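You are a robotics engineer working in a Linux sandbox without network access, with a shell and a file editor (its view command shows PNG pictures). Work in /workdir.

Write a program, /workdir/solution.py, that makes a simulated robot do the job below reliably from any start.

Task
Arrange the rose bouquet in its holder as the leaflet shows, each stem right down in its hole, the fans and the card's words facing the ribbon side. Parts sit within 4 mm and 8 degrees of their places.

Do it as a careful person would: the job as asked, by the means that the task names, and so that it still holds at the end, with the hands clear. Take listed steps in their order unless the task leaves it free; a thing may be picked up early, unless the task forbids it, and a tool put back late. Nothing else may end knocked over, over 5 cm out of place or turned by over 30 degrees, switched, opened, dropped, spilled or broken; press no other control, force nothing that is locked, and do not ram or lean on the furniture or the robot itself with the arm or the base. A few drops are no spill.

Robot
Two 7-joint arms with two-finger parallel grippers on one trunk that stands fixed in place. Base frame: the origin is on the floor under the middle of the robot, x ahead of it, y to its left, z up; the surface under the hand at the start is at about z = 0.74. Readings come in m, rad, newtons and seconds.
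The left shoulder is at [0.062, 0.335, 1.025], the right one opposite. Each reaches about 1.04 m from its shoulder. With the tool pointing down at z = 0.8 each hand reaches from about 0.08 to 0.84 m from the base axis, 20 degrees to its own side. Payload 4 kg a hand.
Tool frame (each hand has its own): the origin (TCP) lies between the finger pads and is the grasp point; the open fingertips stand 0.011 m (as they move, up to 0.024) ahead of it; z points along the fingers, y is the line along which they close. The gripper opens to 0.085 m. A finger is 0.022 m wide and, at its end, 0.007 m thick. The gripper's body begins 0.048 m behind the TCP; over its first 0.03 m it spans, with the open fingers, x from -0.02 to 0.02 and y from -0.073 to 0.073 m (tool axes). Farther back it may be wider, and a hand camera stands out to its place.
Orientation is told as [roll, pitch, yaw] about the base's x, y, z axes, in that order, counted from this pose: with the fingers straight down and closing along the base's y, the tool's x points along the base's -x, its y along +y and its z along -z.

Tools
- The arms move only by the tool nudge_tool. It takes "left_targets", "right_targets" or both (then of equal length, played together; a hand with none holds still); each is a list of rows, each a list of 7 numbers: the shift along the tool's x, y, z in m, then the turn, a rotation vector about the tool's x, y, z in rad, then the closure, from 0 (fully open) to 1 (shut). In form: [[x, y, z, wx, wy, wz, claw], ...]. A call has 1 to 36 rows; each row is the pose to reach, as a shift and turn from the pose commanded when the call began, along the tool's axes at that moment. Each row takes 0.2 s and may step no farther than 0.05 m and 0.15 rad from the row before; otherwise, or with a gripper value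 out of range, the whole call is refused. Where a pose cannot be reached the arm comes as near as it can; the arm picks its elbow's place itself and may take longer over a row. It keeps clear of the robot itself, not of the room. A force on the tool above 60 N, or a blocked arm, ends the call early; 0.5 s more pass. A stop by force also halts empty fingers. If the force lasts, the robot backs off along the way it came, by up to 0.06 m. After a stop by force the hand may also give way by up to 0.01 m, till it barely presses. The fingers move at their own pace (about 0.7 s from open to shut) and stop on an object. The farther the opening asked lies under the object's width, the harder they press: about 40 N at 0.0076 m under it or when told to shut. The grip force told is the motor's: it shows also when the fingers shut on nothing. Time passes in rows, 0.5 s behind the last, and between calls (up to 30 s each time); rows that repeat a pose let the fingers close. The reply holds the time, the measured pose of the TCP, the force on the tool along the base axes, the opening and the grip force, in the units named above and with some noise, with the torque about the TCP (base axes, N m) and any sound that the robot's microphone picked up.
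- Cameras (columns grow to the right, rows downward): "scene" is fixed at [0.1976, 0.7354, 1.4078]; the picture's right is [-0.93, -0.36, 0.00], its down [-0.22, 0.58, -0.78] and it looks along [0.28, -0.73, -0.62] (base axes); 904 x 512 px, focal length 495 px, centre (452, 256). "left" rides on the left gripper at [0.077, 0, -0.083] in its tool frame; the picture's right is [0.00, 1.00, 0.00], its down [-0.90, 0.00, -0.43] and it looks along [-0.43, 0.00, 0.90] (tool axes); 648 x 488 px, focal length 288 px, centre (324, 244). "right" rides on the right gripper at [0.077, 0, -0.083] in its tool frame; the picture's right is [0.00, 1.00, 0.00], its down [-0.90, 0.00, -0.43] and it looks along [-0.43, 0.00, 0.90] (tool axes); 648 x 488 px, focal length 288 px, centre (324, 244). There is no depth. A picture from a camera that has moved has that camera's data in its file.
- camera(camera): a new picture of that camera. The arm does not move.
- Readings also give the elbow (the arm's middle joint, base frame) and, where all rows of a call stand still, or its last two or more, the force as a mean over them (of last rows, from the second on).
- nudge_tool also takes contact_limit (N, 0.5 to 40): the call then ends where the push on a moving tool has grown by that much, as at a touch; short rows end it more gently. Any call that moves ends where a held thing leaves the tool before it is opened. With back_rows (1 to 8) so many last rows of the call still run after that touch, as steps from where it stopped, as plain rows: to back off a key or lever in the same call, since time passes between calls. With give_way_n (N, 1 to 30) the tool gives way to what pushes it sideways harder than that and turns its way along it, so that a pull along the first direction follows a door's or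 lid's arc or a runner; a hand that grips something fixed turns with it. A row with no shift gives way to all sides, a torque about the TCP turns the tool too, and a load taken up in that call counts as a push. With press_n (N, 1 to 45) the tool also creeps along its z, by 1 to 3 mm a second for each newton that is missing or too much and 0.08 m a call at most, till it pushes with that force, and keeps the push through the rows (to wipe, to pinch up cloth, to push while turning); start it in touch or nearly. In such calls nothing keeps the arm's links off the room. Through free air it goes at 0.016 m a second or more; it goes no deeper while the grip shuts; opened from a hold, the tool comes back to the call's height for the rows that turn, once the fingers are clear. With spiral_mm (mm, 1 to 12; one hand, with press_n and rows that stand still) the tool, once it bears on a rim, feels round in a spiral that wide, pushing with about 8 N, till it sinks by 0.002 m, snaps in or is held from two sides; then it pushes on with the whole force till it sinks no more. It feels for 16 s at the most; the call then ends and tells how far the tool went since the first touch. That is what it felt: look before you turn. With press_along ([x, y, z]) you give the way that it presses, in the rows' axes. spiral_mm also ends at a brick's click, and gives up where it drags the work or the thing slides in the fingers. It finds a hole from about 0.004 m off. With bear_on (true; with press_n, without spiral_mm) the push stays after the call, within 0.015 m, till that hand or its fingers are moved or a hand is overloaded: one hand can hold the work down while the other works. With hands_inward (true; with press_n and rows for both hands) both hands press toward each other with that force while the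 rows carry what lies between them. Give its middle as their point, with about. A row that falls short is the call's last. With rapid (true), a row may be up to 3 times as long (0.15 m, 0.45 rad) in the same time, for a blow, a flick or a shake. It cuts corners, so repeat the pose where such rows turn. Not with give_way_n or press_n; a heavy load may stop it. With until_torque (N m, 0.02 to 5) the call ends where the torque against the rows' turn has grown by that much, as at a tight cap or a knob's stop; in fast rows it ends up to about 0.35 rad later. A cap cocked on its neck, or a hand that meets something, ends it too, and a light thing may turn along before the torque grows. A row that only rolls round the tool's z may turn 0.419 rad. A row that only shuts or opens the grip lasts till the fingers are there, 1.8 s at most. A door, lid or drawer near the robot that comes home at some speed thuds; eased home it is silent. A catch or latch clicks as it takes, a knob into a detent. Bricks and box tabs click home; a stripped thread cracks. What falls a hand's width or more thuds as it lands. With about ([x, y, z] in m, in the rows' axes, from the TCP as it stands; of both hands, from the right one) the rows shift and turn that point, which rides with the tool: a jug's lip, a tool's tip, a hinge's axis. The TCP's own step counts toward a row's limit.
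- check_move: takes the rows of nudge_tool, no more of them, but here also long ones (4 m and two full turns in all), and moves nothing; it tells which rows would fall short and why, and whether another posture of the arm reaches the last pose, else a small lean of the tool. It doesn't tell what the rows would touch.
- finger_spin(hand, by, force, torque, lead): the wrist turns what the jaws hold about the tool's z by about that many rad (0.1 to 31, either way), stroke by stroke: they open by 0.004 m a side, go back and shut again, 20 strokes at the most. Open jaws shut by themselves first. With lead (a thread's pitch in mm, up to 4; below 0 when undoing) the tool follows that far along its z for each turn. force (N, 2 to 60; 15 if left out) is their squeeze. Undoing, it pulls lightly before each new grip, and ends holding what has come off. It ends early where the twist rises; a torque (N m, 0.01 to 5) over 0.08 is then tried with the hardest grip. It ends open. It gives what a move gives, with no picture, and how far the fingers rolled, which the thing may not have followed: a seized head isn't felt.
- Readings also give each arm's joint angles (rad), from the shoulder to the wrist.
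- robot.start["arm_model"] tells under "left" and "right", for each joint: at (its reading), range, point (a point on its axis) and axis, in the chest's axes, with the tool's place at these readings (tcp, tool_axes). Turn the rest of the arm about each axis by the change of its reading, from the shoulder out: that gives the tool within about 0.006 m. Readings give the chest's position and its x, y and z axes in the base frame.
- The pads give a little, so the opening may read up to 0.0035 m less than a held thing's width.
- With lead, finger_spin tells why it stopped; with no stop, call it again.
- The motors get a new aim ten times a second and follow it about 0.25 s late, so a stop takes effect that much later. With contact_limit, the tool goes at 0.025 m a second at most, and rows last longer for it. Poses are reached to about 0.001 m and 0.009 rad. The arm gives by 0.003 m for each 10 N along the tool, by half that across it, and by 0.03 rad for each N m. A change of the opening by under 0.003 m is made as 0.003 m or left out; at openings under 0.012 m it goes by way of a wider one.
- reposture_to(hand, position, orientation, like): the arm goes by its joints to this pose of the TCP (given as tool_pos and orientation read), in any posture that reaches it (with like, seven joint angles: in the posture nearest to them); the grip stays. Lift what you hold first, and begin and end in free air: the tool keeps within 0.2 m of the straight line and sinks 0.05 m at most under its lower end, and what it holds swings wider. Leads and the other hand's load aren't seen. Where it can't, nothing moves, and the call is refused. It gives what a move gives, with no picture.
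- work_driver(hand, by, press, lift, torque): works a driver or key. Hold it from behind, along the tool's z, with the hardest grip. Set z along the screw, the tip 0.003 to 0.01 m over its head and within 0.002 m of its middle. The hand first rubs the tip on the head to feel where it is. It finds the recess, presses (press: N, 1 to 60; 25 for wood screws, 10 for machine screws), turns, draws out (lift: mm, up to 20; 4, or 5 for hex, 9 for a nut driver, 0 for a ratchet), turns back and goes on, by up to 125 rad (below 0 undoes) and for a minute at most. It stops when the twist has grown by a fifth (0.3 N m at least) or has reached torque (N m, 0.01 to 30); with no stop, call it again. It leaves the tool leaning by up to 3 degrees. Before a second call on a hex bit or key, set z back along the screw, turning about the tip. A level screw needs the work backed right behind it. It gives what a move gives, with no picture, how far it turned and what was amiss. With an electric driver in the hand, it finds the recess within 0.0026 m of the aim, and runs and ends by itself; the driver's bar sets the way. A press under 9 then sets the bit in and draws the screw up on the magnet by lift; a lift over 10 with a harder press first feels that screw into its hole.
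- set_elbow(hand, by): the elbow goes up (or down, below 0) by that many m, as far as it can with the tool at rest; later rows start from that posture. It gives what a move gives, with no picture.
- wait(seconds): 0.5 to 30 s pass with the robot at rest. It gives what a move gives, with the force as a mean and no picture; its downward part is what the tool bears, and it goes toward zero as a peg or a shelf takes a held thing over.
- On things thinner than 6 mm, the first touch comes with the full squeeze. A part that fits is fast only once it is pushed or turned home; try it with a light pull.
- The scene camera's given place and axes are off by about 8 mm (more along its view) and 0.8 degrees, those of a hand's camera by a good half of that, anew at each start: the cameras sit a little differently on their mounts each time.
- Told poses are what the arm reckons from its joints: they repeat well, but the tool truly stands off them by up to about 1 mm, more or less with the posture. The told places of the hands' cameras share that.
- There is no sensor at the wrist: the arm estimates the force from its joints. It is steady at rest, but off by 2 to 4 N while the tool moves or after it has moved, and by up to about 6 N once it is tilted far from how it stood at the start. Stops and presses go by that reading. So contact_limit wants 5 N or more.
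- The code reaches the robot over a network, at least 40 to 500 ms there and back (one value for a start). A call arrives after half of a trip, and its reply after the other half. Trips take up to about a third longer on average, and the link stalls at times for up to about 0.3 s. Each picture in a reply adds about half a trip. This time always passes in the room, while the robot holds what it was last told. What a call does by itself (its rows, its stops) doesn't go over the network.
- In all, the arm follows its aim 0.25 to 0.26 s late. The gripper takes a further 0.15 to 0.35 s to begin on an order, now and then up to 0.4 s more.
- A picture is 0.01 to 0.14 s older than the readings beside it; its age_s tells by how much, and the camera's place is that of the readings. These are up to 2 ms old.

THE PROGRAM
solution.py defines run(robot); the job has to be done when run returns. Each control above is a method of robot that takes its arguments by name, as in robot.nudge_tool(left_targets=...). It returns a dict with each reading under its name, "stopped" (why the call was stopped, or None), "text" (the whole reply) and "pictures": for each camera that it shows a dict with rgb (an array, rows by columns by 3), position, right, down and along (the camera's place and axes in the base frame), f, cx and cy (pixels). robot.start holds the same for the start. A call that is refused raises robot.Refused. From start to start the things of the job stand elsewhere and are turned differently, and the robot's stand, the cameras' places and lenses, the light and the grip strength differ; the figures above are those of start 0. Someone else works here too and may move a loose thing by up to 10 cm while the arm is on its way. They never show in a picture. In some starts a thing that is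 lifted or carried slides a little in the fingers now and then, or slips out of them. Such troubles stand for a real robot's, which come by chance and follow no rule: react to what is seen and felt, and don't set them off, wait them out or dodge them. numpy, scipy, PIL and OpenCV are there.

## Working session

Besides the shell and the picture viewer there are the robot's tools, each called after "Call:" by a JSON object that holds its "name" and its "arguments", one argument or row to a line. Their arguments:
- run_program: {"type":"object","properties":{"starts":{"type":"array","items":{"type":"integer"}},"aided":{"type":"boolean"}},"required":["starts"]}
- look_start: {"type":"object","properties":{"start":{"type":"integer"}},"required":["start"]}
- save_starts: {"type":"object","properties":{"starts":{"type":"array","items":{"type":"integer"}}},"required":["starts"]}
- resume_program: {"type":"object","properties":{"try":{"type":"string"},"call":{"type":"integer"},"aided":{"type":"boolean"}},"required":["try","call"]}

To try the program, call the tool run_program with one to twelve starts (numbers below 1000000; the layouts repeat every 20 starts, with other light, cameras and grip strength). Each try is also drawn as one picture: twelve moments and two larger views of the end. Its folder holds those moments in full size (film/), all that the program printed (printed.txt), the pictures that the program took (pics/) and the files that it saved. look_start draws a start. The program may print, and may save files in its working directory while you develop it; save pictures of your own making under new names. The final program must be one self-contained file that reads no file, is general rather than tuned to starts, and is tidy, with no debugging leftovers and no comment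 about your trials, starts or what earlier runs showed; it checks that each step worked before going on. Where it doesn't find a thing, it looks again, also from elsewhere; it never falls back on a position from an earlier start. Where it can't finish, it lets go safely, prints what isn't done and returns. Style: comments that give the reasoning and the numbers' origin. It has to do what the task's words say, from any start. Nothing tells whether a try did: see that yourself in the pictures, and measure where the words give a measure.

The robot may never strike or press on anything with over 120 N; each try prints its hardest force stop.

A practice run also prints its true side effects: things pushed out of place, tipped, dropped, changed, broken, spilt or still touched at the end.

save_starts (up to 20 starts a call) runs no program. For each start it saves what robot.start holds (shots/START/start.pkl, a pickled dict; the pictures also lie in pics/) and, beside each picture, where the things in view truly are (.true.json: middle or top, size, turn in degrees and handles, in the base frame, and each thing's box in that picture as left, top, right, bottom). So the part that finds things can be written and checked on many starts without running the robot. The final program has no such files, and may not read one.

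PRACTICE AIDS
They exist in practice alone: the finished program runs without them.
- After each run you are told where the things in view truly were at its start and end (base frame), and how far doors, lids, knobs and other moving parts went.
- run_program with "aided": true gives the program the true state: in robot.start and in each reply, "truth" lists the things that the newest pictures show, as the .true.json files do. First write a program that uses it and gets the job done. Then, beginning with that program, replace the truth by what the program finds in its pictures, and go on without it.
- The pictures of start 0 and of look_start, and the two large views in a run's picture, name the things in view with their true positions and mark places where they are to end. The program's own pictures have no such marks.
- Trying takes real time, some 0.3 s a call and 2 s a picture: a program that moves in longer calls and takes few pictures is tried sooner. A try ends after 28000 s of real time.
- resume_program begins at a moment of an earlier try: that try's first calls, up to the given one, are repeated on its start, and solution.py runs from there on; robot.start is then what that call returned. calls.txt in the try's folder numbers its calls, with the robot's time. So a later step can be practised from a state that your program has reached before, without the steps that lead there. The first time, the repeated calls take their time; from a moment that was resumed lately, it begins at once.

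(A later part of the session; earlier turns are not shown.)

View /workdir/tmp/a.png

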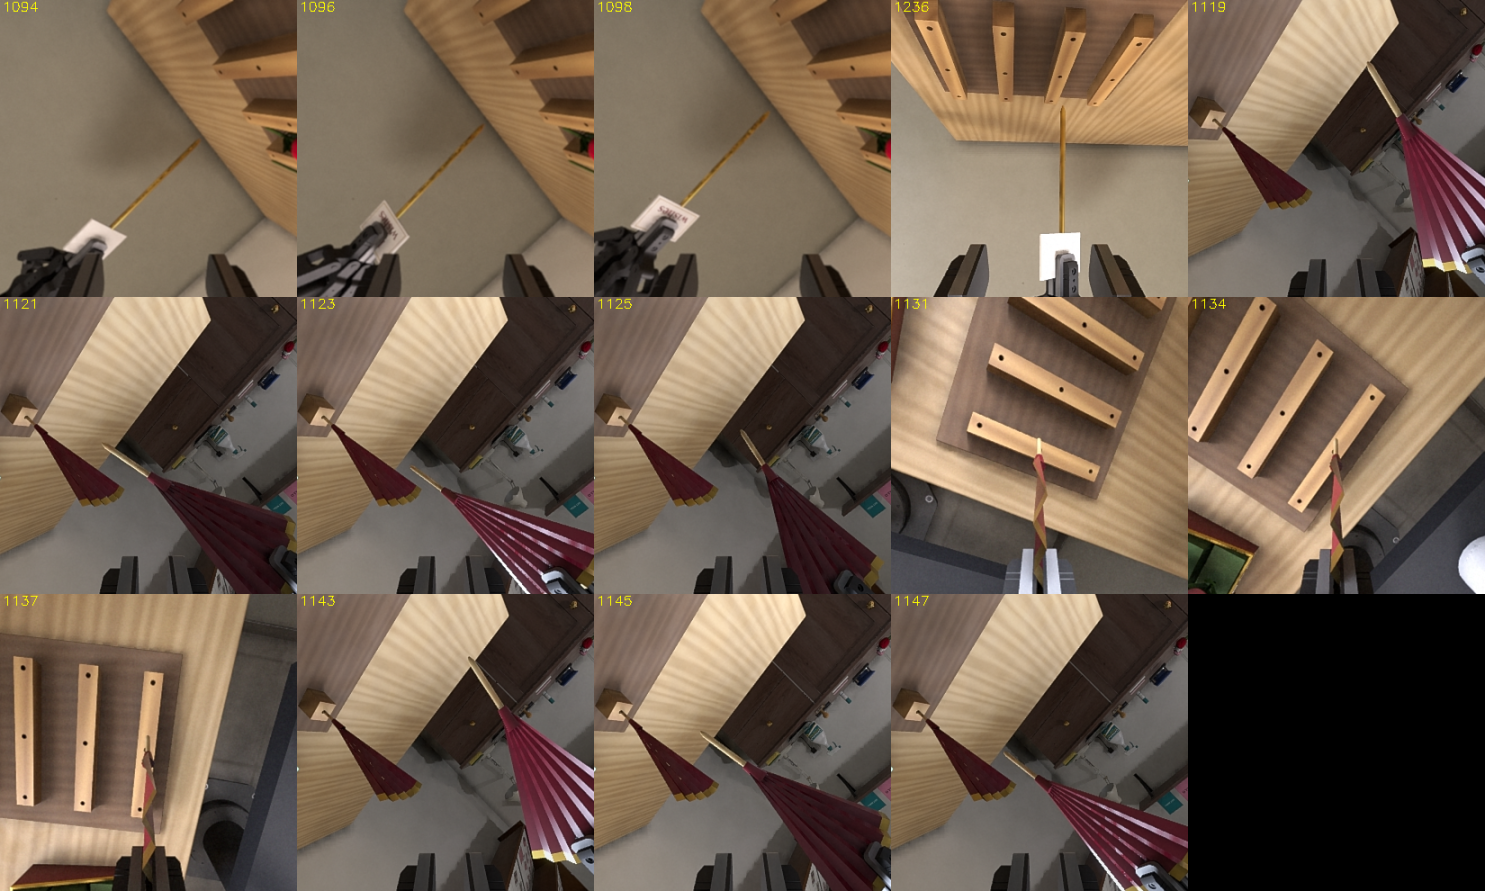

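```bash
cd /workdir; wc -l src/*.py; ls runs | tail -12
```

```text
   156 src/a_base.py
   107 src/b_view.py
   297 src/c_arm.py
   330 src/d_things.py
   558 src/e_survey.py
   243 src/f_scene.py
   116 src/g_cell.py
   310 src/h_plan.py
   161 src/i_hands.py
   192 src/j_job.py
  2470 total
022_start106
022_start107
022_start108
022_start109
022_start120
022_start122
023_start110
023_start111
023_start112
023_start113
023_start114
023_start115
```

```bash
cd /workdir; cat src/a_base.py src/b_view.py src/c_arm.py src/d_things.py
```

```text
"""Arranges the rose bouquet in its holder as the leaflet shows."""
import collections
import functools
import itertools
from dataclasses import dataclass, replace

import cv2
import numpy as np
from scipy import ndimage
from scipy.optimize import least_squares
from scipy.spatial.transform import Rotation
from scipy.stats import siegelslopes


# ----------------------------------------------------------------------------------------------
# Geometry. Lengths are in m, angles in rad; a pose is a 4 x 4 matrix in the base frame.
# ----------------------------------------------------------------------------------------------

X, Y, Z = np.eye(3)
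DEG = np.pi / 180


def length(v):
    return np.sqrt(np.einsum("...i,...i->...", v, v))


def unit(v):
    v = np.asarray(v, float)
    return v / np.maximum(length(v), 1e-12)[..., None]


def heading(azimuth, slope=0.0):
    """The direction at this azimuth that rises by this slope."""
    return np.array([np.cos(azimuth) * np.cos(slope), np.sin(azimuth) * np.cos(slope), np.sin(slope)])


def sphere(count):
    """Directions spread evenly over all sides."""
    steps = np.arange(count) + 0.5
    return heading(steps * np.pi * (3 - np.sqrt(5)), np.arcsin(1 - 2 * steps / count)).T


def turn(vectors):
    """Rotation matrices from rotation vectors."""
    vectors = np.asarray(vectors, float)
    return Rotation.from_rotvec(vectors.reshape(-1, 3)).as_matrix().reshape(vectors.shape + (3,))


def turn_vector(matrices):
    return Rotation.from_matrix(matrices).as_rotvec()


def frame(z, x=None):
    """Axes (as columns) with this z, and with x as near to the given one as can be."""
    z = unit(z)
    if x is None or length(np.cross(z, x)) < 1e-6:
        x = np.eye(3)[np.argmin(np.abs(z))]
    y = unit(np.cross(z, x))
    return np.stack([np.cross(y, z), y, z], 1)


def pose(position=(0, 0, 0), axes=np.eye(3)):
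    position, axes = np.asarray(position, float), np.asarray(axes, float)
    matrix = np.zeros(np.broadcast_shapes(position.shape[:-1], axes.shape[:-2]) + (4, 4))
    matrix[..., :3, :3], matrix[..., :3, 3], matrix[..., 3, 3] = axes, position, 1
    return matrix


def spun(angle):
    """The pose that is turned by this angle about z."""
    return pose(axes=turn(np.multiply.outer(angle, Z)))


def shifted(poses, shift):
    return pose(poses[..., :3, 3] + shift, poses[..., :3, :3])


def inverse(poses):
    return np.linalg.inv(poses)


def carry(poses, points):
    """Points given in the frame of each pose, seen from the base."""
    points = np.asarray(points, float)
    if points.ndim == 1:
        return poses[..., :3, :3] @ points + poses[..., :3, 3]
    return points @ np.swapaxes(poses[..., :3, :3], -1, -2) + poses[..., None, :3, 3]


def between(first, last, shares):
    """Poses on the straight way from one pose to another."""
    shares = np.asarray(shares, float)[:, None]
    twist = turn_vector(first[:3, :3].T @ last[:3, :3])
    return pose(first[:3, 3] + shares * (last[:3, 3] - first[:3, 3]), first[:3, :3] @ turn(shares * twist))


class Solid:
    """A box, or a cylinder about its z, that stands for a part of a thing or of the robot."""

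    def __init__(self, place, half, is_round=False):
        self.place, self.half, self.is_round = place, np.asarray(half, float), is_round

    @staticmethod
    def box(x, y, z):
        low, high = np.sort(np.array([x, y, z], float), 1).T
        return Solid(pose((low + high) / 2), (high - low) / 2)

    @staticmethod
    def rod(radius, start, end):
        start, end = (np.multiply(Z, p) if np.isscalar(p) else np.asarray(p, float) for p in (start, end))
        return Solid(pose((start + end) / 2, frame(end - start)), [radius, radius, length(end - start) / 2], True)

    def at(self, place):
        return Solid(place @ self.place, self.half, self.is_round)

    def grown(self, by):
        return Solid(self.place, np.maximum(self.half + by, 0.0005), self.is_round)

    def distance(self, points):
        """How far the points lie outside; below zero inside."""
        local = np.abs((points - self.place[:3, 3]) @ self.place[:3, :3])
        if self.is_round:
            out = np.stack([np.hypot(local[..., 0], local[..., 1]), local[..., 2]], -1) - self.half[1:]
        else:
            out = local - self.half
        return length(np.maximum(out, 0)) + np.minimum(out.max(-1), 0)

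    def skin(self, spacing):
        """Points on the surface, about this far apart."""
        lines = [np.linspace(-1, 1, int(np.ceil(2 * h / spacing)) + 1) for h in self.half]
        grid = np.stack(np.meshgrid(*lines), -1).reshape(-1, 3)
        grid = grid[np.abs(grid).max(1) == 1]
        if self.is_round:
            grid[:, :2] = unit(grid[:, :2]) * np.abs(grid[:, :2]).max(1, keepdims=True)
        return carry(self.place, grid * self.half)

    def hides(self, eye, points):
        """Whether the solid, taken as a box, lies on the sight line from the eye to each point."""
        axes = self.place[:3, :3]
        start, way = (eye - self.place[:3, 3]) @ axes, (points - eye) @ axes + 1e-12
        half = self.half * ([0.85, 0.85, 1] if self.is_round else 1)
        a, b = (-half - start) / way, (half - start) / way
        enter, leave = np.minimum(a, b).max(-1), np.maximum(a, b).min(-1)
        return (enter < leave) & (enter < 1) & (leave > 0)


def clearance(points, solids, enough=0.05):
    """The least distance from each set of points (last but one axis) to the solids, up to `enough`."""
    least = np.full(points.shape[:-2], float(enough))
    low, high = points.min(-2), points.max(-2)
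    middle, radius = (low + high) / 2, length(high - low) / 2
    for solid in solids:
        near = solid.distance(middle) - radius < least
        if near.any():
            least[near] = np.minimum(least[near], solid.distance(points[near]).min(-1))
    return least


# ----------------------------------------------------------------------------------------------
# Pictures
# ----------------------------------------------------------------------------------------------

class View:
    """A picture of a hand's camera, with the means to get from its pixels to the room and back."""

    def __init__(self, picture, arm, robot_parts):
        self.rgb, self.arm, self.robot_parts = picture["rgb"], arm, robot_parts
        self.told = pose(picture["position"], frame(picture["along"], picture["right"]))
        self.focal = float(picture["f"])
        self.middle = np.array([picture["cx"], picture["cy"]]) - 0.5    # pixel centres are whole numbers

    @property
    def place(self):
        return self.told @ self.arm.mount

    @property
    def eye(self):
        return self.place[:3, 3]

    def project(self, points):
        place, middle = self.place.astype(points.dtype), self.middle.astype(points.dtype)
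        local = (points - place[:3, 3]) @ place[:3, :3]
        return local[..., :2] * (self.focal / np.maximum(local[..., 2:], 1e-3)) + middle

    def shows(self, points):
        return (np.abs(self.project(points) - self.middle) < self.middle).all(-1)

    def sees(self, point, solids):
        return self.shows(point) and not any(solid.hides(self.eye, point) for solid in self.robot_parts + solids)

    def rays(self, pixels):
        flat = (np.asarray(pixels, float) - self.middle) / self.focal
        return unit(np.concatenate([flat, np.ones_like(flat[..., :1])], -1) @ self.place[:3, :3].T)

    def on_level(self, pixels, height):
        rays = self.rays(pixels)
        return self.eye + rays * (height - self.eye[2]) / np.minimum(rays[..., 2:], -1e-3)


# Where the hand can show in its own picture, at any opening (column, row).
OWN_HAND = np.array([[0, 350], [130, 330], [180, 283], [470, 283], [520, 330], [648, 350], [648, 488], [0, 488]])


def landmarks(view):
    """Marked points of a picture: their sight lines in the camera's frame, and their descriptions.

    They are sought in the picture as it would look from straight above, where level surfaces look
    the same in all views.
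    """
    size, spacing = 640, 0.0011
    middle = view.on_level(view.middle - [0, 90], 0.76)
    corner = middle - np.array([1, 1, 0]) * size * spacing / 2
    grid = np.dstack([*np.meshgrid(np.arange(size), np.arange(size)), np.zeros((size, size))])
    pixels = view.project(corner + grid * spacing).astype(np.float32)
    free = cv2.fillPoly(np.full(view.rgb.shape[:2], 255, np.uint8), [OWN_HAND], 0)
    free = cv2.erode(cv2.remap(free, pixels, None, cv2.INTER_NEAREST), np.ones((11, 11)))
    grey = cv2.remap(cv2.cvtColor(view.rgb, cv2.COLOR_RGB2GRAY), pixels, None, cv2.INTER_CUBIC)
    grey = (np.sqrt(grey / 255) * 255).astype(np.uint8)      # brings out what lies in the shade
    sift = cv2.SIFT_create(1500, contrastThreshold=0.012, enable_precise_upscale=True)
    spots = {spot.pt: cv2.KeyPoint(*spot.pt, spot.size, 0, 0, spot.octave) for spot in sift.detect(grey, free)}
    spots, descriptions = sift.compute(grey, list(spots.values()))
    if len(spots) < 3:
        return np.zeros((0, 3)), np.zeros((0, 128), np.float32)
    points = corner + np.array([(*spot.pt, 0) for spot in spots]) * spacing
    local = carry(inverse(view.place), points)
    return local / local[:, 2:], np.sqrt(descriptions / np.maximum(descriptions.sum(1, keepdims=True), 1))


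def calibrate(arm, views):
    """Finds how the camera sits on the hand, which is told only to within some mm and half a degree.

    The mount is the one that makes the two sight lines meet for each point that shows in two
    pictures. The pictures must differ in roll and in tilt.
    """
    marks, told, focal = [landmarks(view) for view in views], np.array([view.told for view in views]), views[0].focal
    pairs = []
    for i, k in itertools.combinations(range(len(views)), 2):
        if min(len(marks[i][0]), len(marks[k][0])) < 3:
            continue
        a, b = marks[i][0] @ told[i, :3, :3].T, marks[k][0] @ told[k, :3, :3].T
        miss = unit(np.cross(told[i, :3, 3] - told[k, :3, 3], a)) @ b.T
        gaps = np.sqrt(np.maximum(2 - 2 * marks[i][1] @ marks[k][1].T, 0))
        gaps[np.abs(miss) * focal > 15] = 2                  # the mount's error can't be more than that
        best, second = np.partition(gaps, 1, 1)[:, :2].T
        pairs += [(i, k, marks[i][0][n], marks[k][0][np.argmin(gaps[n])])
                  for n in np.flatnonzero((best < 0.7 * second) & (best < 0.45))]
    if len(pairs) < 100:
        raise Setback(f"too few points to calibrate the {arm.side} camera")
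    first, second, first_rays, second_rays = map(np.array, zip(*pairs))

    def misses(mount):
        places = told @ pose(mount[:3], turn(mount[3:]))
        a = np.einsum("nij,nj->ni", places[first, :3, :3], first_rays)
        b = np.einsum("nij,nj->ni", places[second, :3, :3], second_rays)
        base = places[first, :3, 3] - places[second, :3, 3]
        across_a, across_b = np.cross(base, a), np.cross(base, b)
        pixels = focal * (a * across_b).sum(1) / np.hypot(length(across_a), length(across_b) + 1e-9)
        return np.r_[pixels, mount / 0.02]                   # the last terms hold what the pictures leave open

    mount = np.zeros(6)
    for pixels in (4, 1, 0.35):
        mount = least_squares(misses, mount, loss="cauchy", f_scale=pixels, x_scale=0.01).x
    arm.mount = pose(mount[:3], turn(mount[3:]))


# ----------------------------------------------------------------------------------------------
# The robot: its shape, its kinematics and its moves
# ----------------------------------------------------------------------------------------------

FULL_OPENING = 0.0853
TOOL_AT_REST = np.diag([-1.0, 1.0, -1.0])          # the tool's axes at roll = pitch = yaw = 0
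CAMERA_PLACE = np.array([0.077, 0.0, -0.083])      # in the tool frame, as the manual gives it
ROW_SHIFT, ROW_TURN, MOST_ROWS = 0.048, 0.145, 36  # just under what nudge_tool allows
TOUCH = 6.0                                        # N: the force reading wanders by up to 4 N in a move


class Setback(Exception):
    """A step did not work; the job looks again and has another go."""


class Surprise(Setback):
    """Things are not as they were thought to be, and the whole table has to be looked at anew."""


def fingertip(opening):
    """How far the fingertips stand ahead of the TCP: they swing forward as they close."""
    return np.interp(opening, [0.017, 0.051, 0.068, FULL_OPENING], [0.0245, 0.021, 0.017, 0.011])


def finger_solids(opening):
    """Both fingers in the tool frame: a thin end, the thicker rest of the pad, and the knuckle."""
    tip, inner = fingertip(opening), opening / 2
    return [Solid.box((-wide, wide), (side * inner, side * (inner + thick)), (tip - back, tip - front))
            for side in (-1, 1)
            for wide, thick, front, back in ((0.011, 0.007, 0, 0.007), (0.011, 0.013, 0.007, 0.039),
                                             (0.018, 0.034, 0.039, 0.065))]


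# The rest of the hand in the tool frame, measured in pictures that the other hand took of it.
HAND_SOLIDS = [
    Solid.box((-0.020, 0.020), (-0.074, 0.074), (-0.085, -0.046)),    # palm and finger links
    Solid.rod(0.040, -0.15, -0.075),                                   # motor housing
    Solid.box((-0.057, -0.03), (-0.018, 0.018), (-0.120, -0.081)),    # connector
    Solid.box((0.03, 0.100), (-0.022, 0.022), (-0.118, -0.080)),      # camera on its bracket
    Solid.box((0.03, 0.082), (-0.046, 0.046), (-0.168, -0.138)),      # module on the wrist
    Solid.rod(0.048, -0.33, -0.15),                                    # wrist
]
HAND_SKINS = [solid.skin(0.02 if solid.half[2] > 0.05 else 0.013) for solid in HAND_SOLIDS]
LINK_RADIUS = 0.055
AMPLE_ROOM = 0.025                       # covers the corners that the arm cuts between rows
HIGH_POSTURE = [0.1, 0, 1.4, 0, 1.5]     # joints 2 to 6 with the hand drawn back, high over the table
JOINT_LEVERS = np.array([0.7, 0.7, 0.5, 0.6, 0.4, 0.4, 0.12])   # how far the hand moves per rad, at most


def finger_skins(opening):
    return [solid.skin(0.005 if solid.half[0] < 0.015 else 0.01) for solid in finger_solids(opening)]


class Arm:
    """One arm. `readings` is shared by both arms and always holds the newest reply."""

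    def __init__(self, robot, side, readings):
        self.robot, self.side, self.readings = robot, side, readings
        model = robot.start["arm_model"][side]
        chest = pose(robot.start["chest position"], np.transpose(robot.start["chest axes"]))
        self.model_angles = np.array(model["at"])
        self.lowest, self.highest = np.transpose(model["range"])
        self.joint_points = carry(chest, model["point"])
        self.joint_axes = unit(model["axis"] @ chest[:3, :3].T)
        self.model_tool = chest @ pose(model["tcp"], frame(model["tool_axes"][2], model["tool_axes"][0]))
        self.shoulder = self.joint_points[1]
        self.opening = self.width          # the opening that is asked of the fingers
        self.mount = np.eye(4)             # how the camera truly sits, against what is told
< truncated lines 334-650 >
    """A sort of thing, in its own frame."""
    name: str
    solids: list           # the room that it takes
    marks: list            # its looks
    colours: set           # all the colours that it may show
    middle: np.ndarray     # the point that a fit turns it about
    grips: list = ()
    turns: tuple = (0,)    # the turns about its z that leave it the same
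    size: float = 0.0      # its length along z
    bare: float = 0.0      # how much of that is bare stem
    beds: list = ()
    sure: float = 0.35     # the score that tells it from what only looks like it


@dataclass(eq=False)
class Thing:
    kind: Kind
    place: np.ndarray
    score: float = 1.0     # how well the last pictures of it agreed, from -1 to 1
    standing: bool = False  # whether its stem is in a hole
    laid: int = 0          # how often the robot has laid it down

    @property
    def middle(self):
        return carry(self.place, self.kind.middle)

    @property
    def certain(self):
        return self.score > self.kind.sure

    @property
    def axis(self):
        return self.place[:3, 2]

    def solids(self, place=None):
        return [solid.at(self.place if place is None else place) for solid in self.kind.solids]


# Whatever has a stem has its origin at the stem's tip and its z along the stem. The card and the
# fans face along their -y.
ALL_ROUND = tuple(np.arange(24) * 15 * DEG)
STEM = 0.0047


def flower_beds(size, thickness, lying):
    """For a flower that lies with its axis so many degrees off the upright. The wrist comes at it best
    if its head points 70 degrees beside the shoulder. Where the hand is in the way, one end is set
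    down and the other falls."""
    def on_table(tilt):
        axes = turn(tilt * DEG * Y)
        lowest = min(-STEM / 2, 0.8 * size * axes[2, 2] - thickness / 2 * axes[0, 2], size * axes[2, 2] - thickness / 3)
        return pose([-size / 2, 0, -lowest], axes)

    return [Bed(spun(aside * DEG) @ on_table(lying + off), spun(aside * DEG) @ on_table(lying), abs(abs(aside) - 70) / 60 + abs(off) / 15)
            for aside in both_ways(20, 45, 70, 95) for off in (0, -20, -45, 20)]


def rose(colour):
    head = np.vstack([sleeve(radius, s, s, 1, 9) @ turn(100 * s * Z) for s, radius in
                      ((0.080, 0.011), (0.086, 0.0155), (0.093, 0.0175), (0.100, 0.018), (0.106, 0.0145), (0.094, 0.007))])
    return Kind(f"{colour} rose",
                [Solid.rod(0.0025, 0, 0.047), Solid.rod(0.015, 0.047, 0.076), Solid.rod(0.0205, 0.076, 0.108)],
                [Mark(colour, 1, head), Mark("green", 1, sleeve(0, 0.003, 0.05, 3)), Mark("green", 0.5, sleeve(0.006, 0.054, 0.070, 2)),
                 Mark("green", 0.3, sleeve(0, 0.002, 0.009, 1, 3)), Mark("green", -0.3, sleeve(0, -0.010, -0.003, 1, 3))],
                {colour, "green", "sage"}, 0.094 * Z, turns=ALL_ROUND, size=0.108, bare=0.045,
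                beds=flower_beds(0.108, 0.041, 80),
                grips=grips(0.094, 0.041, both_ways(0, 15, 30, 40, 50, 60), (0.014, 0.009, 0.004), True)
                + grips(0.094, 0.041, both_ways(75, 90, 110, 130), (0.012, 0.007), False)
                + grips(0.030, STEM, both_ways(90, 103), (0.006, 0.004), False, cost=0.5)
                + grips(0.022, STEM, both_ways(60, 77, 120, 135, 150), (0.005, 0.001), False, cost=0.5))


RED, PINK, WHITE = ROSES = rose("red"), rose("pink"), rose("white")

EUCALYPTUS = Kind("eucalyptus sprig", [Solid.rod(0.0025, 0, 0.064), Solid.rod(0.015, 0.064, 0.158)],
                  [Mark("green", 1, sleeve(0, 0.04, 0.153, 6)), Mark("green", 0.5, sleeve(0, 0.003, 0.04, 2)),
                   Mark("sage", 1, sleeve(0.005, 0.066, 0.154, 8)), Mark("green", -0.3, sleeve(0.011, 0.005, 0.055, 3)),
                   Mark("green", -0.2, np.outer([-0.010, -0.007, -0.004, 0.163, 0.166, 0.169], Z))],
                  {"green", "sage"}, 0.110 * Z, turns=ALL_ROUND, size=0.158, bare=0.064,
                  beds=flower_beds(0.158, 0.030, 92),
                  # Its round leaves hold well only in pads that run along them, so it is rather taken by the stem.
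                  grips=grips(0.136, 0.029, [0], (0.011,), True)
                  + grips(0.045, STEM, both_ways(62, 70, 78), (0.006,), True, cost=-0.4)
                  + grips(0.035, STEM, both_ways(45, 53), (0.005,), True, cost=0.5)
                  + grips(0.136, 0.031, both_ways(15), (0.011,), True, cost=1)
                  + grips(0.136, 0.033, both_ways(30, 45, 60), (0.011,), True, cost=6)
                  + [grip for height in (0.02, 0.045) for grip in grips(height, STEM, both_ways(65, 90, 115), (0.006, 0.003), False, cost=0.3)]
                  + [grip for height in (0.085, 0.11, 0.13) for grip in grips(height, 0.034, both_ways(65, 90, 115), (0.012, 0.008), False, cost=2.5)])

# The card and the fans can't be laid down flat. As a last resort they are let go with their tips on the table.
ON_TIP = [Bed(spun(aside), spun(aside), 0) for aside in np.arange(4) * np.pi / 2]

# The card is blank between its words and the line that frames them.
CARD_MARGIN = [[x, 0, z] for x, z in ((-0.0225, 0.1255), (0.0225, 0.1255), (0.0225, 0.1545), (-0.0225, 0.1545))]
CARD = Kind("card", [Solid.rod(0.0025, 0, 0.12), Solid.box((-0.028, 0.028), (-0.002, 0.002), (0.12, 0.16))],
            [Mark("white", 1, outline(CARD_MARGIN, 0.005), True), Mark("gold", 0.5, sleeve(0, 0.025, 0.115, 3))],
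            {"white", "gold", "pink", "crimson"}, 0.14 * Z, size=0.160, bare=0.12, beds=ON_TIP,
            grips=grips(0.147, 0.002, both_ways(0, 15, 30, 45, 60), (0.011,), True, (0, np.pi)) + stick_grips(0.05))


def fan_points(radii, angles):
    """Points on the fan's leaf, which spreads from 43 mm up its stick."""
    radii, angles = (grid.ravel() for grid in np.meshgrid(radii, np.multiply(angles, DEG)))
    return np.column_stack([radii * np.sin(angles), 0 * radii, 0.043 + radii * np.cos(angles)])


FAN = Kind("fan", [Solid.rod(0.0025, 0, 0.05)] + [Solid.box((-half, half), (-0.004, 0.004), z) for half, z in
                                                  ((0.018, (0.043, 0.085)), (0.038, (0.085, 0.13)), (0.060, (0.13, 0.19)))],
           [Mark("crimson", 1, fan_points(np.linspace(0.015, 0.13, 8), [-20, -10, 0, 10, 20]), True),
            Mark("gold", 0.7, fan_points([0.143], np.linspace(-22, 22, 15)), True)],
           {"crimson", "gold", "red", "pink"}, 0.13 * Z, size=0.190, bare=0.043, sure=0.6, beds=ON_TIP,
           grips=grips(0.176, 0.004, both_ways(0, 15, 30, 45), (0.011,), True, (0, np.pi)) + stick_grips(0.039))
SHEETS = CARD, FAN


def strip(name, height):
    """A foam strip: its origin is in the middle of its top, its x along it.

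    To set it in, the fingers take only its top 14 mm, since the strip in the next bay is no more than
    20 mm lower. One that has toppled is taken by another face and stood on its end, where the
    fingers can get at its top.
    """
    middle, half = -height / 2 * Z, np.array([0.104, 0.022, height / 2])
    section = lattice(0, [-0.02, 0.02], [-0.002, 0.002 - height])
    edges = [np.linspace(-0.102 * X, 0.102 * X, 18) + corner for corner in section]
    edges += [outline(section[[0, 1, 3, 2]], 0.012) + end * X for end in (-0.102, 0.102)]
    found = []
    for quarter, slant, along in itertools.product(range(4), both_ways(0, 15, 30, 45, 60), both_ways(0, 0.02, 0.04, 0.06, 0.085)):
        if slant * along > 0 if abs(slant) >= 45 else quarter == 0:     # a hand that slants far leans outward
            face = pose(middle + along * X, turn(quarter * np.pi / 2 * X))
            depths = np.array([0.022] if quarter else [0.014, 0.011])
            reaches = (depths - 0.011 * np.sin(abs(slant) * DEG)) / np.cos(slant * DEG)
            for grip in grips(half[2 - quarter % 2], 2 * half[1 + quarter % 2], [slant], reaches, quarter == 0):
                cost = 15 * abs(along) if grip.final else 2 + 15 * abs(abs(along) - 0.06)
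                found.append(replace(grip, place=face @ grip.place, cost=grip.cost + cost))
    upright = [(spun(yaw * DEG) @ pose(height * Z), 0) for yaw in range(0, 180, 30)]
    on_end = [(spun(aside * DEG) @ pose(0.104 * Z - middle[2] * X, turn(90 * DEG * Y)), 1.5) for aside in both_ways(0, 35, 70, 105)]
    return Kind(name, [Solid(pose(middle), half)], [Mark("green", 1, np.vstack(edges))], {"green", "sage"}, 0 * Z,
                turns=(0, np.pi), size=height, sure=0.6, grips=found,
                beds=[Bed(place, place, cost) for place, cost in upright + on_end])


LOW, MEDIUM, TALL = STRIPS = strip("low strip", 0.044), strip("medium strip", 0.064), strip("tall strip", 0.084)
STRIP_HOLES = {LOW: [-0.052, 0, 0.052], MEDIUM: [-0.078, -0.026, 0.026, 0.078], TALL: [-0.090, -0.046, 0, 0.046, 0.090]}

# The holder's origin is on the table under its middle; the ribbon is on its -y side. Its sides
# slope up from the low front to the high back, behind which the fans' sockets stand.
HOLDER_FLOOR = 0.006
BAYS = {LOW: -0.057, MEDIUM: -0.008, TALL: 0.041}
STRIP_DEPTHS = {LOW: 0.037, MEDIUM: 0.050, TALL: 0.064}      # how far the rim rises beside each bay
SOCKETS = np.array([[-0.066, 0.075, 0.070], [0.066, 0.075, 0.070]])


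def holder_rim(out, down=0.0):
    """Points this far outside the inner edge of the holder's gold rim."""
    x, front, back = 0.1045 + out, -0.0792 - out, 0.0632 + out
    return outline([[-x, front, 0.0305], [x, front, 0.0305], [x, back, 0.0685], [-x, back, 0.0685]], 0.012) - down * Z


HOLDER = Kind("holder",
              [Solid.box((-0.1085, 0.1085), y, (0, top)) for y, top in (((-0.088, -0.079), 0.032), ((0.063, 0.068), 0.070))]
              + [Solid.box((side * 0.1045, side * 0.1085), y, (0, top)) for side in (-1, 1) for y, top in
                 (((-0.080, -0.033), 0.043), ((-0.033, 0.016), 0.056), ((0.016, 0.064), 0.069))]
              + [Solid.rod(0.008, socket * [1, 1, 0.3], socket) for socket in SOCKETS]
              + [Solid.box((-0.1085, 0.1085), (-0.08, 0.064), (0, HOLDER_FLOOR))],
              [Mark("crimson", 1, holder_rim(-0.0014)), Mark("crimson", -1, holder_rim(0.0014)), Mark("gold", 0.4, holder_rim(0.0018)),
               Mark("crimson", 0.4, holder_rim(-0.003, 0.012)), Mark("crimson", -0.3, holder_rim(0.008, -0.003)),
               Mark("gold", 0.1, np.vstack([sleeve(0.0055, 0, 0, 1) + socket for socket in SOCKETS]))],
              {"crimson", "gold", "red", "pink", "white"}, 0.04 * Z)

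# The rack's origin is on the table under its middle; its four rails run along its y. The stems
# go through the rails and stand on the board.
RAIL_X = np.array([-0.11625, -0.03875, 0.03875, 0.11625])
RACK_HOLES = lattice(RAIL_X, [-0.078, 0, 0.078], BOARD - TABLE)
RACK = Kind("rack", [Solid.box((x - 0.012, x + 0.012), (-0.09, 0.09), (0, 0.030)) for x in RAIL_X]
            + [Solid.box((-0.145, 0.145), (-0.112, 0.112), (0, BOARD - TABLE))],
            [Mark("pine", 1, lattice(np.add.outer(RAIL_X, [-0.009, 0.009]).ravel(), np.linspace(-0.087, 0.087, 9), 0.030)),
             Mark("pine", -1, lattice(np.linspace(-0.0775, 0.0775, 3), np.linspace(-0.1, 0.1, 7), 0.008)),
             Mark("pine", 0.3, lattice(RAIL_X, [-0.086, 0.086], 0.030)), Mark("pine", -0.3, lattice(RAIL_X, [-0.098, 0.098], 0.030))], set(), 0 * Z)

# The block that a fan stands in at first, in that fan's frame.
FAN_STAND = Solid.box((-0.016, 0.016), (-0.016, 0.016), (-0.008, 0.029))

# The leaflet's origin is in the middle of its lower edge; it leans back along its x by 30 degrees.
LEAFLET_FACE = pose(axes=turn(30 * DEG * Y))
LEAFLET = Kind("leaflet", [Solid.box((0, 0.004), (-0.212, 0.212), (0, 0.307)).at(LEAFLET_FACE),
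                           Solid.box((0, 0.197), (-0.212, 0.212), (0, 0.004))],
               [Mark("wood", sign, carry(LEAFLET_FACE, points)) for sign, gap in ((-1, -0.004), (1, 0.005)) for points in
                (lattice(0, np.linspace(-0.2, 0.2, 20), 0) - gap * np.array([0.5, 0, 0.9]),
                 lattice(0, [-0.21 - gap, 0.21 + gap], np.linspace(0.005, 0.15, 10)))],
               {"white", "green", "sage", "red", "pink", "crimson", "gold"}, 0 * Z)
# Its lowest row of panels, against which parts may lean, is blank but for two pictures.
LEAFLET_PRINT = [Solid.box((0, 0.001), y, z).at(LEAFLET_FACE) for y, z in
                 (((-0.212, 0.212), (0.098, 0.307)), ((0.066, 0.139), (0.012, 0.092)), ((-0.149, -0.053), (0.012, 0.084)))]

# The table's origin is its near right corner. Walls stand behind it and on its right; from a hand's
# height up they are taken as 30 mm nearer, for the sake of the arm's bulging joints.
TABLE_DEPTH, TABLE_WIDTH = 0.825, 1.55
WALLS = [wall for nearer, up in ((0, -0.2), (0.03, 0.11)) for wall in
         (Solid.box((TABLE_DEPTH - nearer, 1.5), (-1, 2), (up, 2)), Solid.box((-1, 1.5), (-1, 0.01 + nearer), (up, 2)))]
TABLE_TOP = Kind("table", [Solid.box((0, TABLE_DEPTH), (0, TABLE_WIDTH), (-0.2, 0))] + WALLS,
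                 [Mark("wood", np.sign(inside), points) for inside in (0.008, -0.008) for points in
                  (lattice(inside, np.linspace(0.05, 1.2, 20), 0), lattice(np.linspace(0.05, 0.6, 20), inside, 0))],
                 set(), 0.6 * Y)


# ----------------------------------------------------------------------------------------------
# The leaflet's arrangement
# ----------------------------------------------------------------------------------------------

@dataclass(eq=False)
class Slot:
    """The place of one part in the holder."""
    step: int
    name: str
    kind: Kind
    mouth: np.ndarray      # in the holder's frame: a hole's mouth, or the middle of a strip's top
    depth: float = 0.0     # of the hole
    foam: "Slot" = None    # the slot of the strip that the hole is in
    part: Thing = None
    in_rack: bool = False  # a hole of the rack, in the rack's frame, for a part that is in the way


FOAM_DEPTH, SOCKET_DEPTH, RACK_DEPTH = 0.036, 0.030, 0.022      # as felt with a stem


def arrangement():
    """The slots in the leaflet's order. Within its step for the back row the roses come first: the
    hand could not reach down to them beside the taller sprigs."""
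    tops = {kind: np.array([0, BAYS[kind], HOLDER_FLOOR + kind.size]) for kind in STRIPS}
    slots = [Slot(step, kind.name, kind, tops[kind]) for step, kind in enumerate(STRIPS)]
    rows = {LOW: ("front", [(3, PINK), (3, WHITE), (3, PINK)]),
            MEDIUM: ("middle", [(4, RED), (4, WHITE), (4, WHITE), (4, RED)]),
            TALL: ("back", [(6, EUCALYPTUS), (5, RED), (7, CARD), (5, RED), (6, EUCALYPTUS)])}
    for foam, (row, parts) in rows.items():
        for number, (x, (step, kind)) in enumerate(zip(STRIP_HOLES[foam], parts), 1):
            slots.append(Slot(step, f"{kind.name} in hole {number} of the {row} row", kind, tops[foam] + x * X,
                              FOAM_DEPTH, slots[STRIPS.index(foam)]))
    slots += [Slot(8, f"fan in socket {number}", FAN, socket, SOCKET_DEPTH) for number, socket in enumerate(SOCKETS, 1)]
    return sorted(slots, key=lambda slot: slot.step)
```

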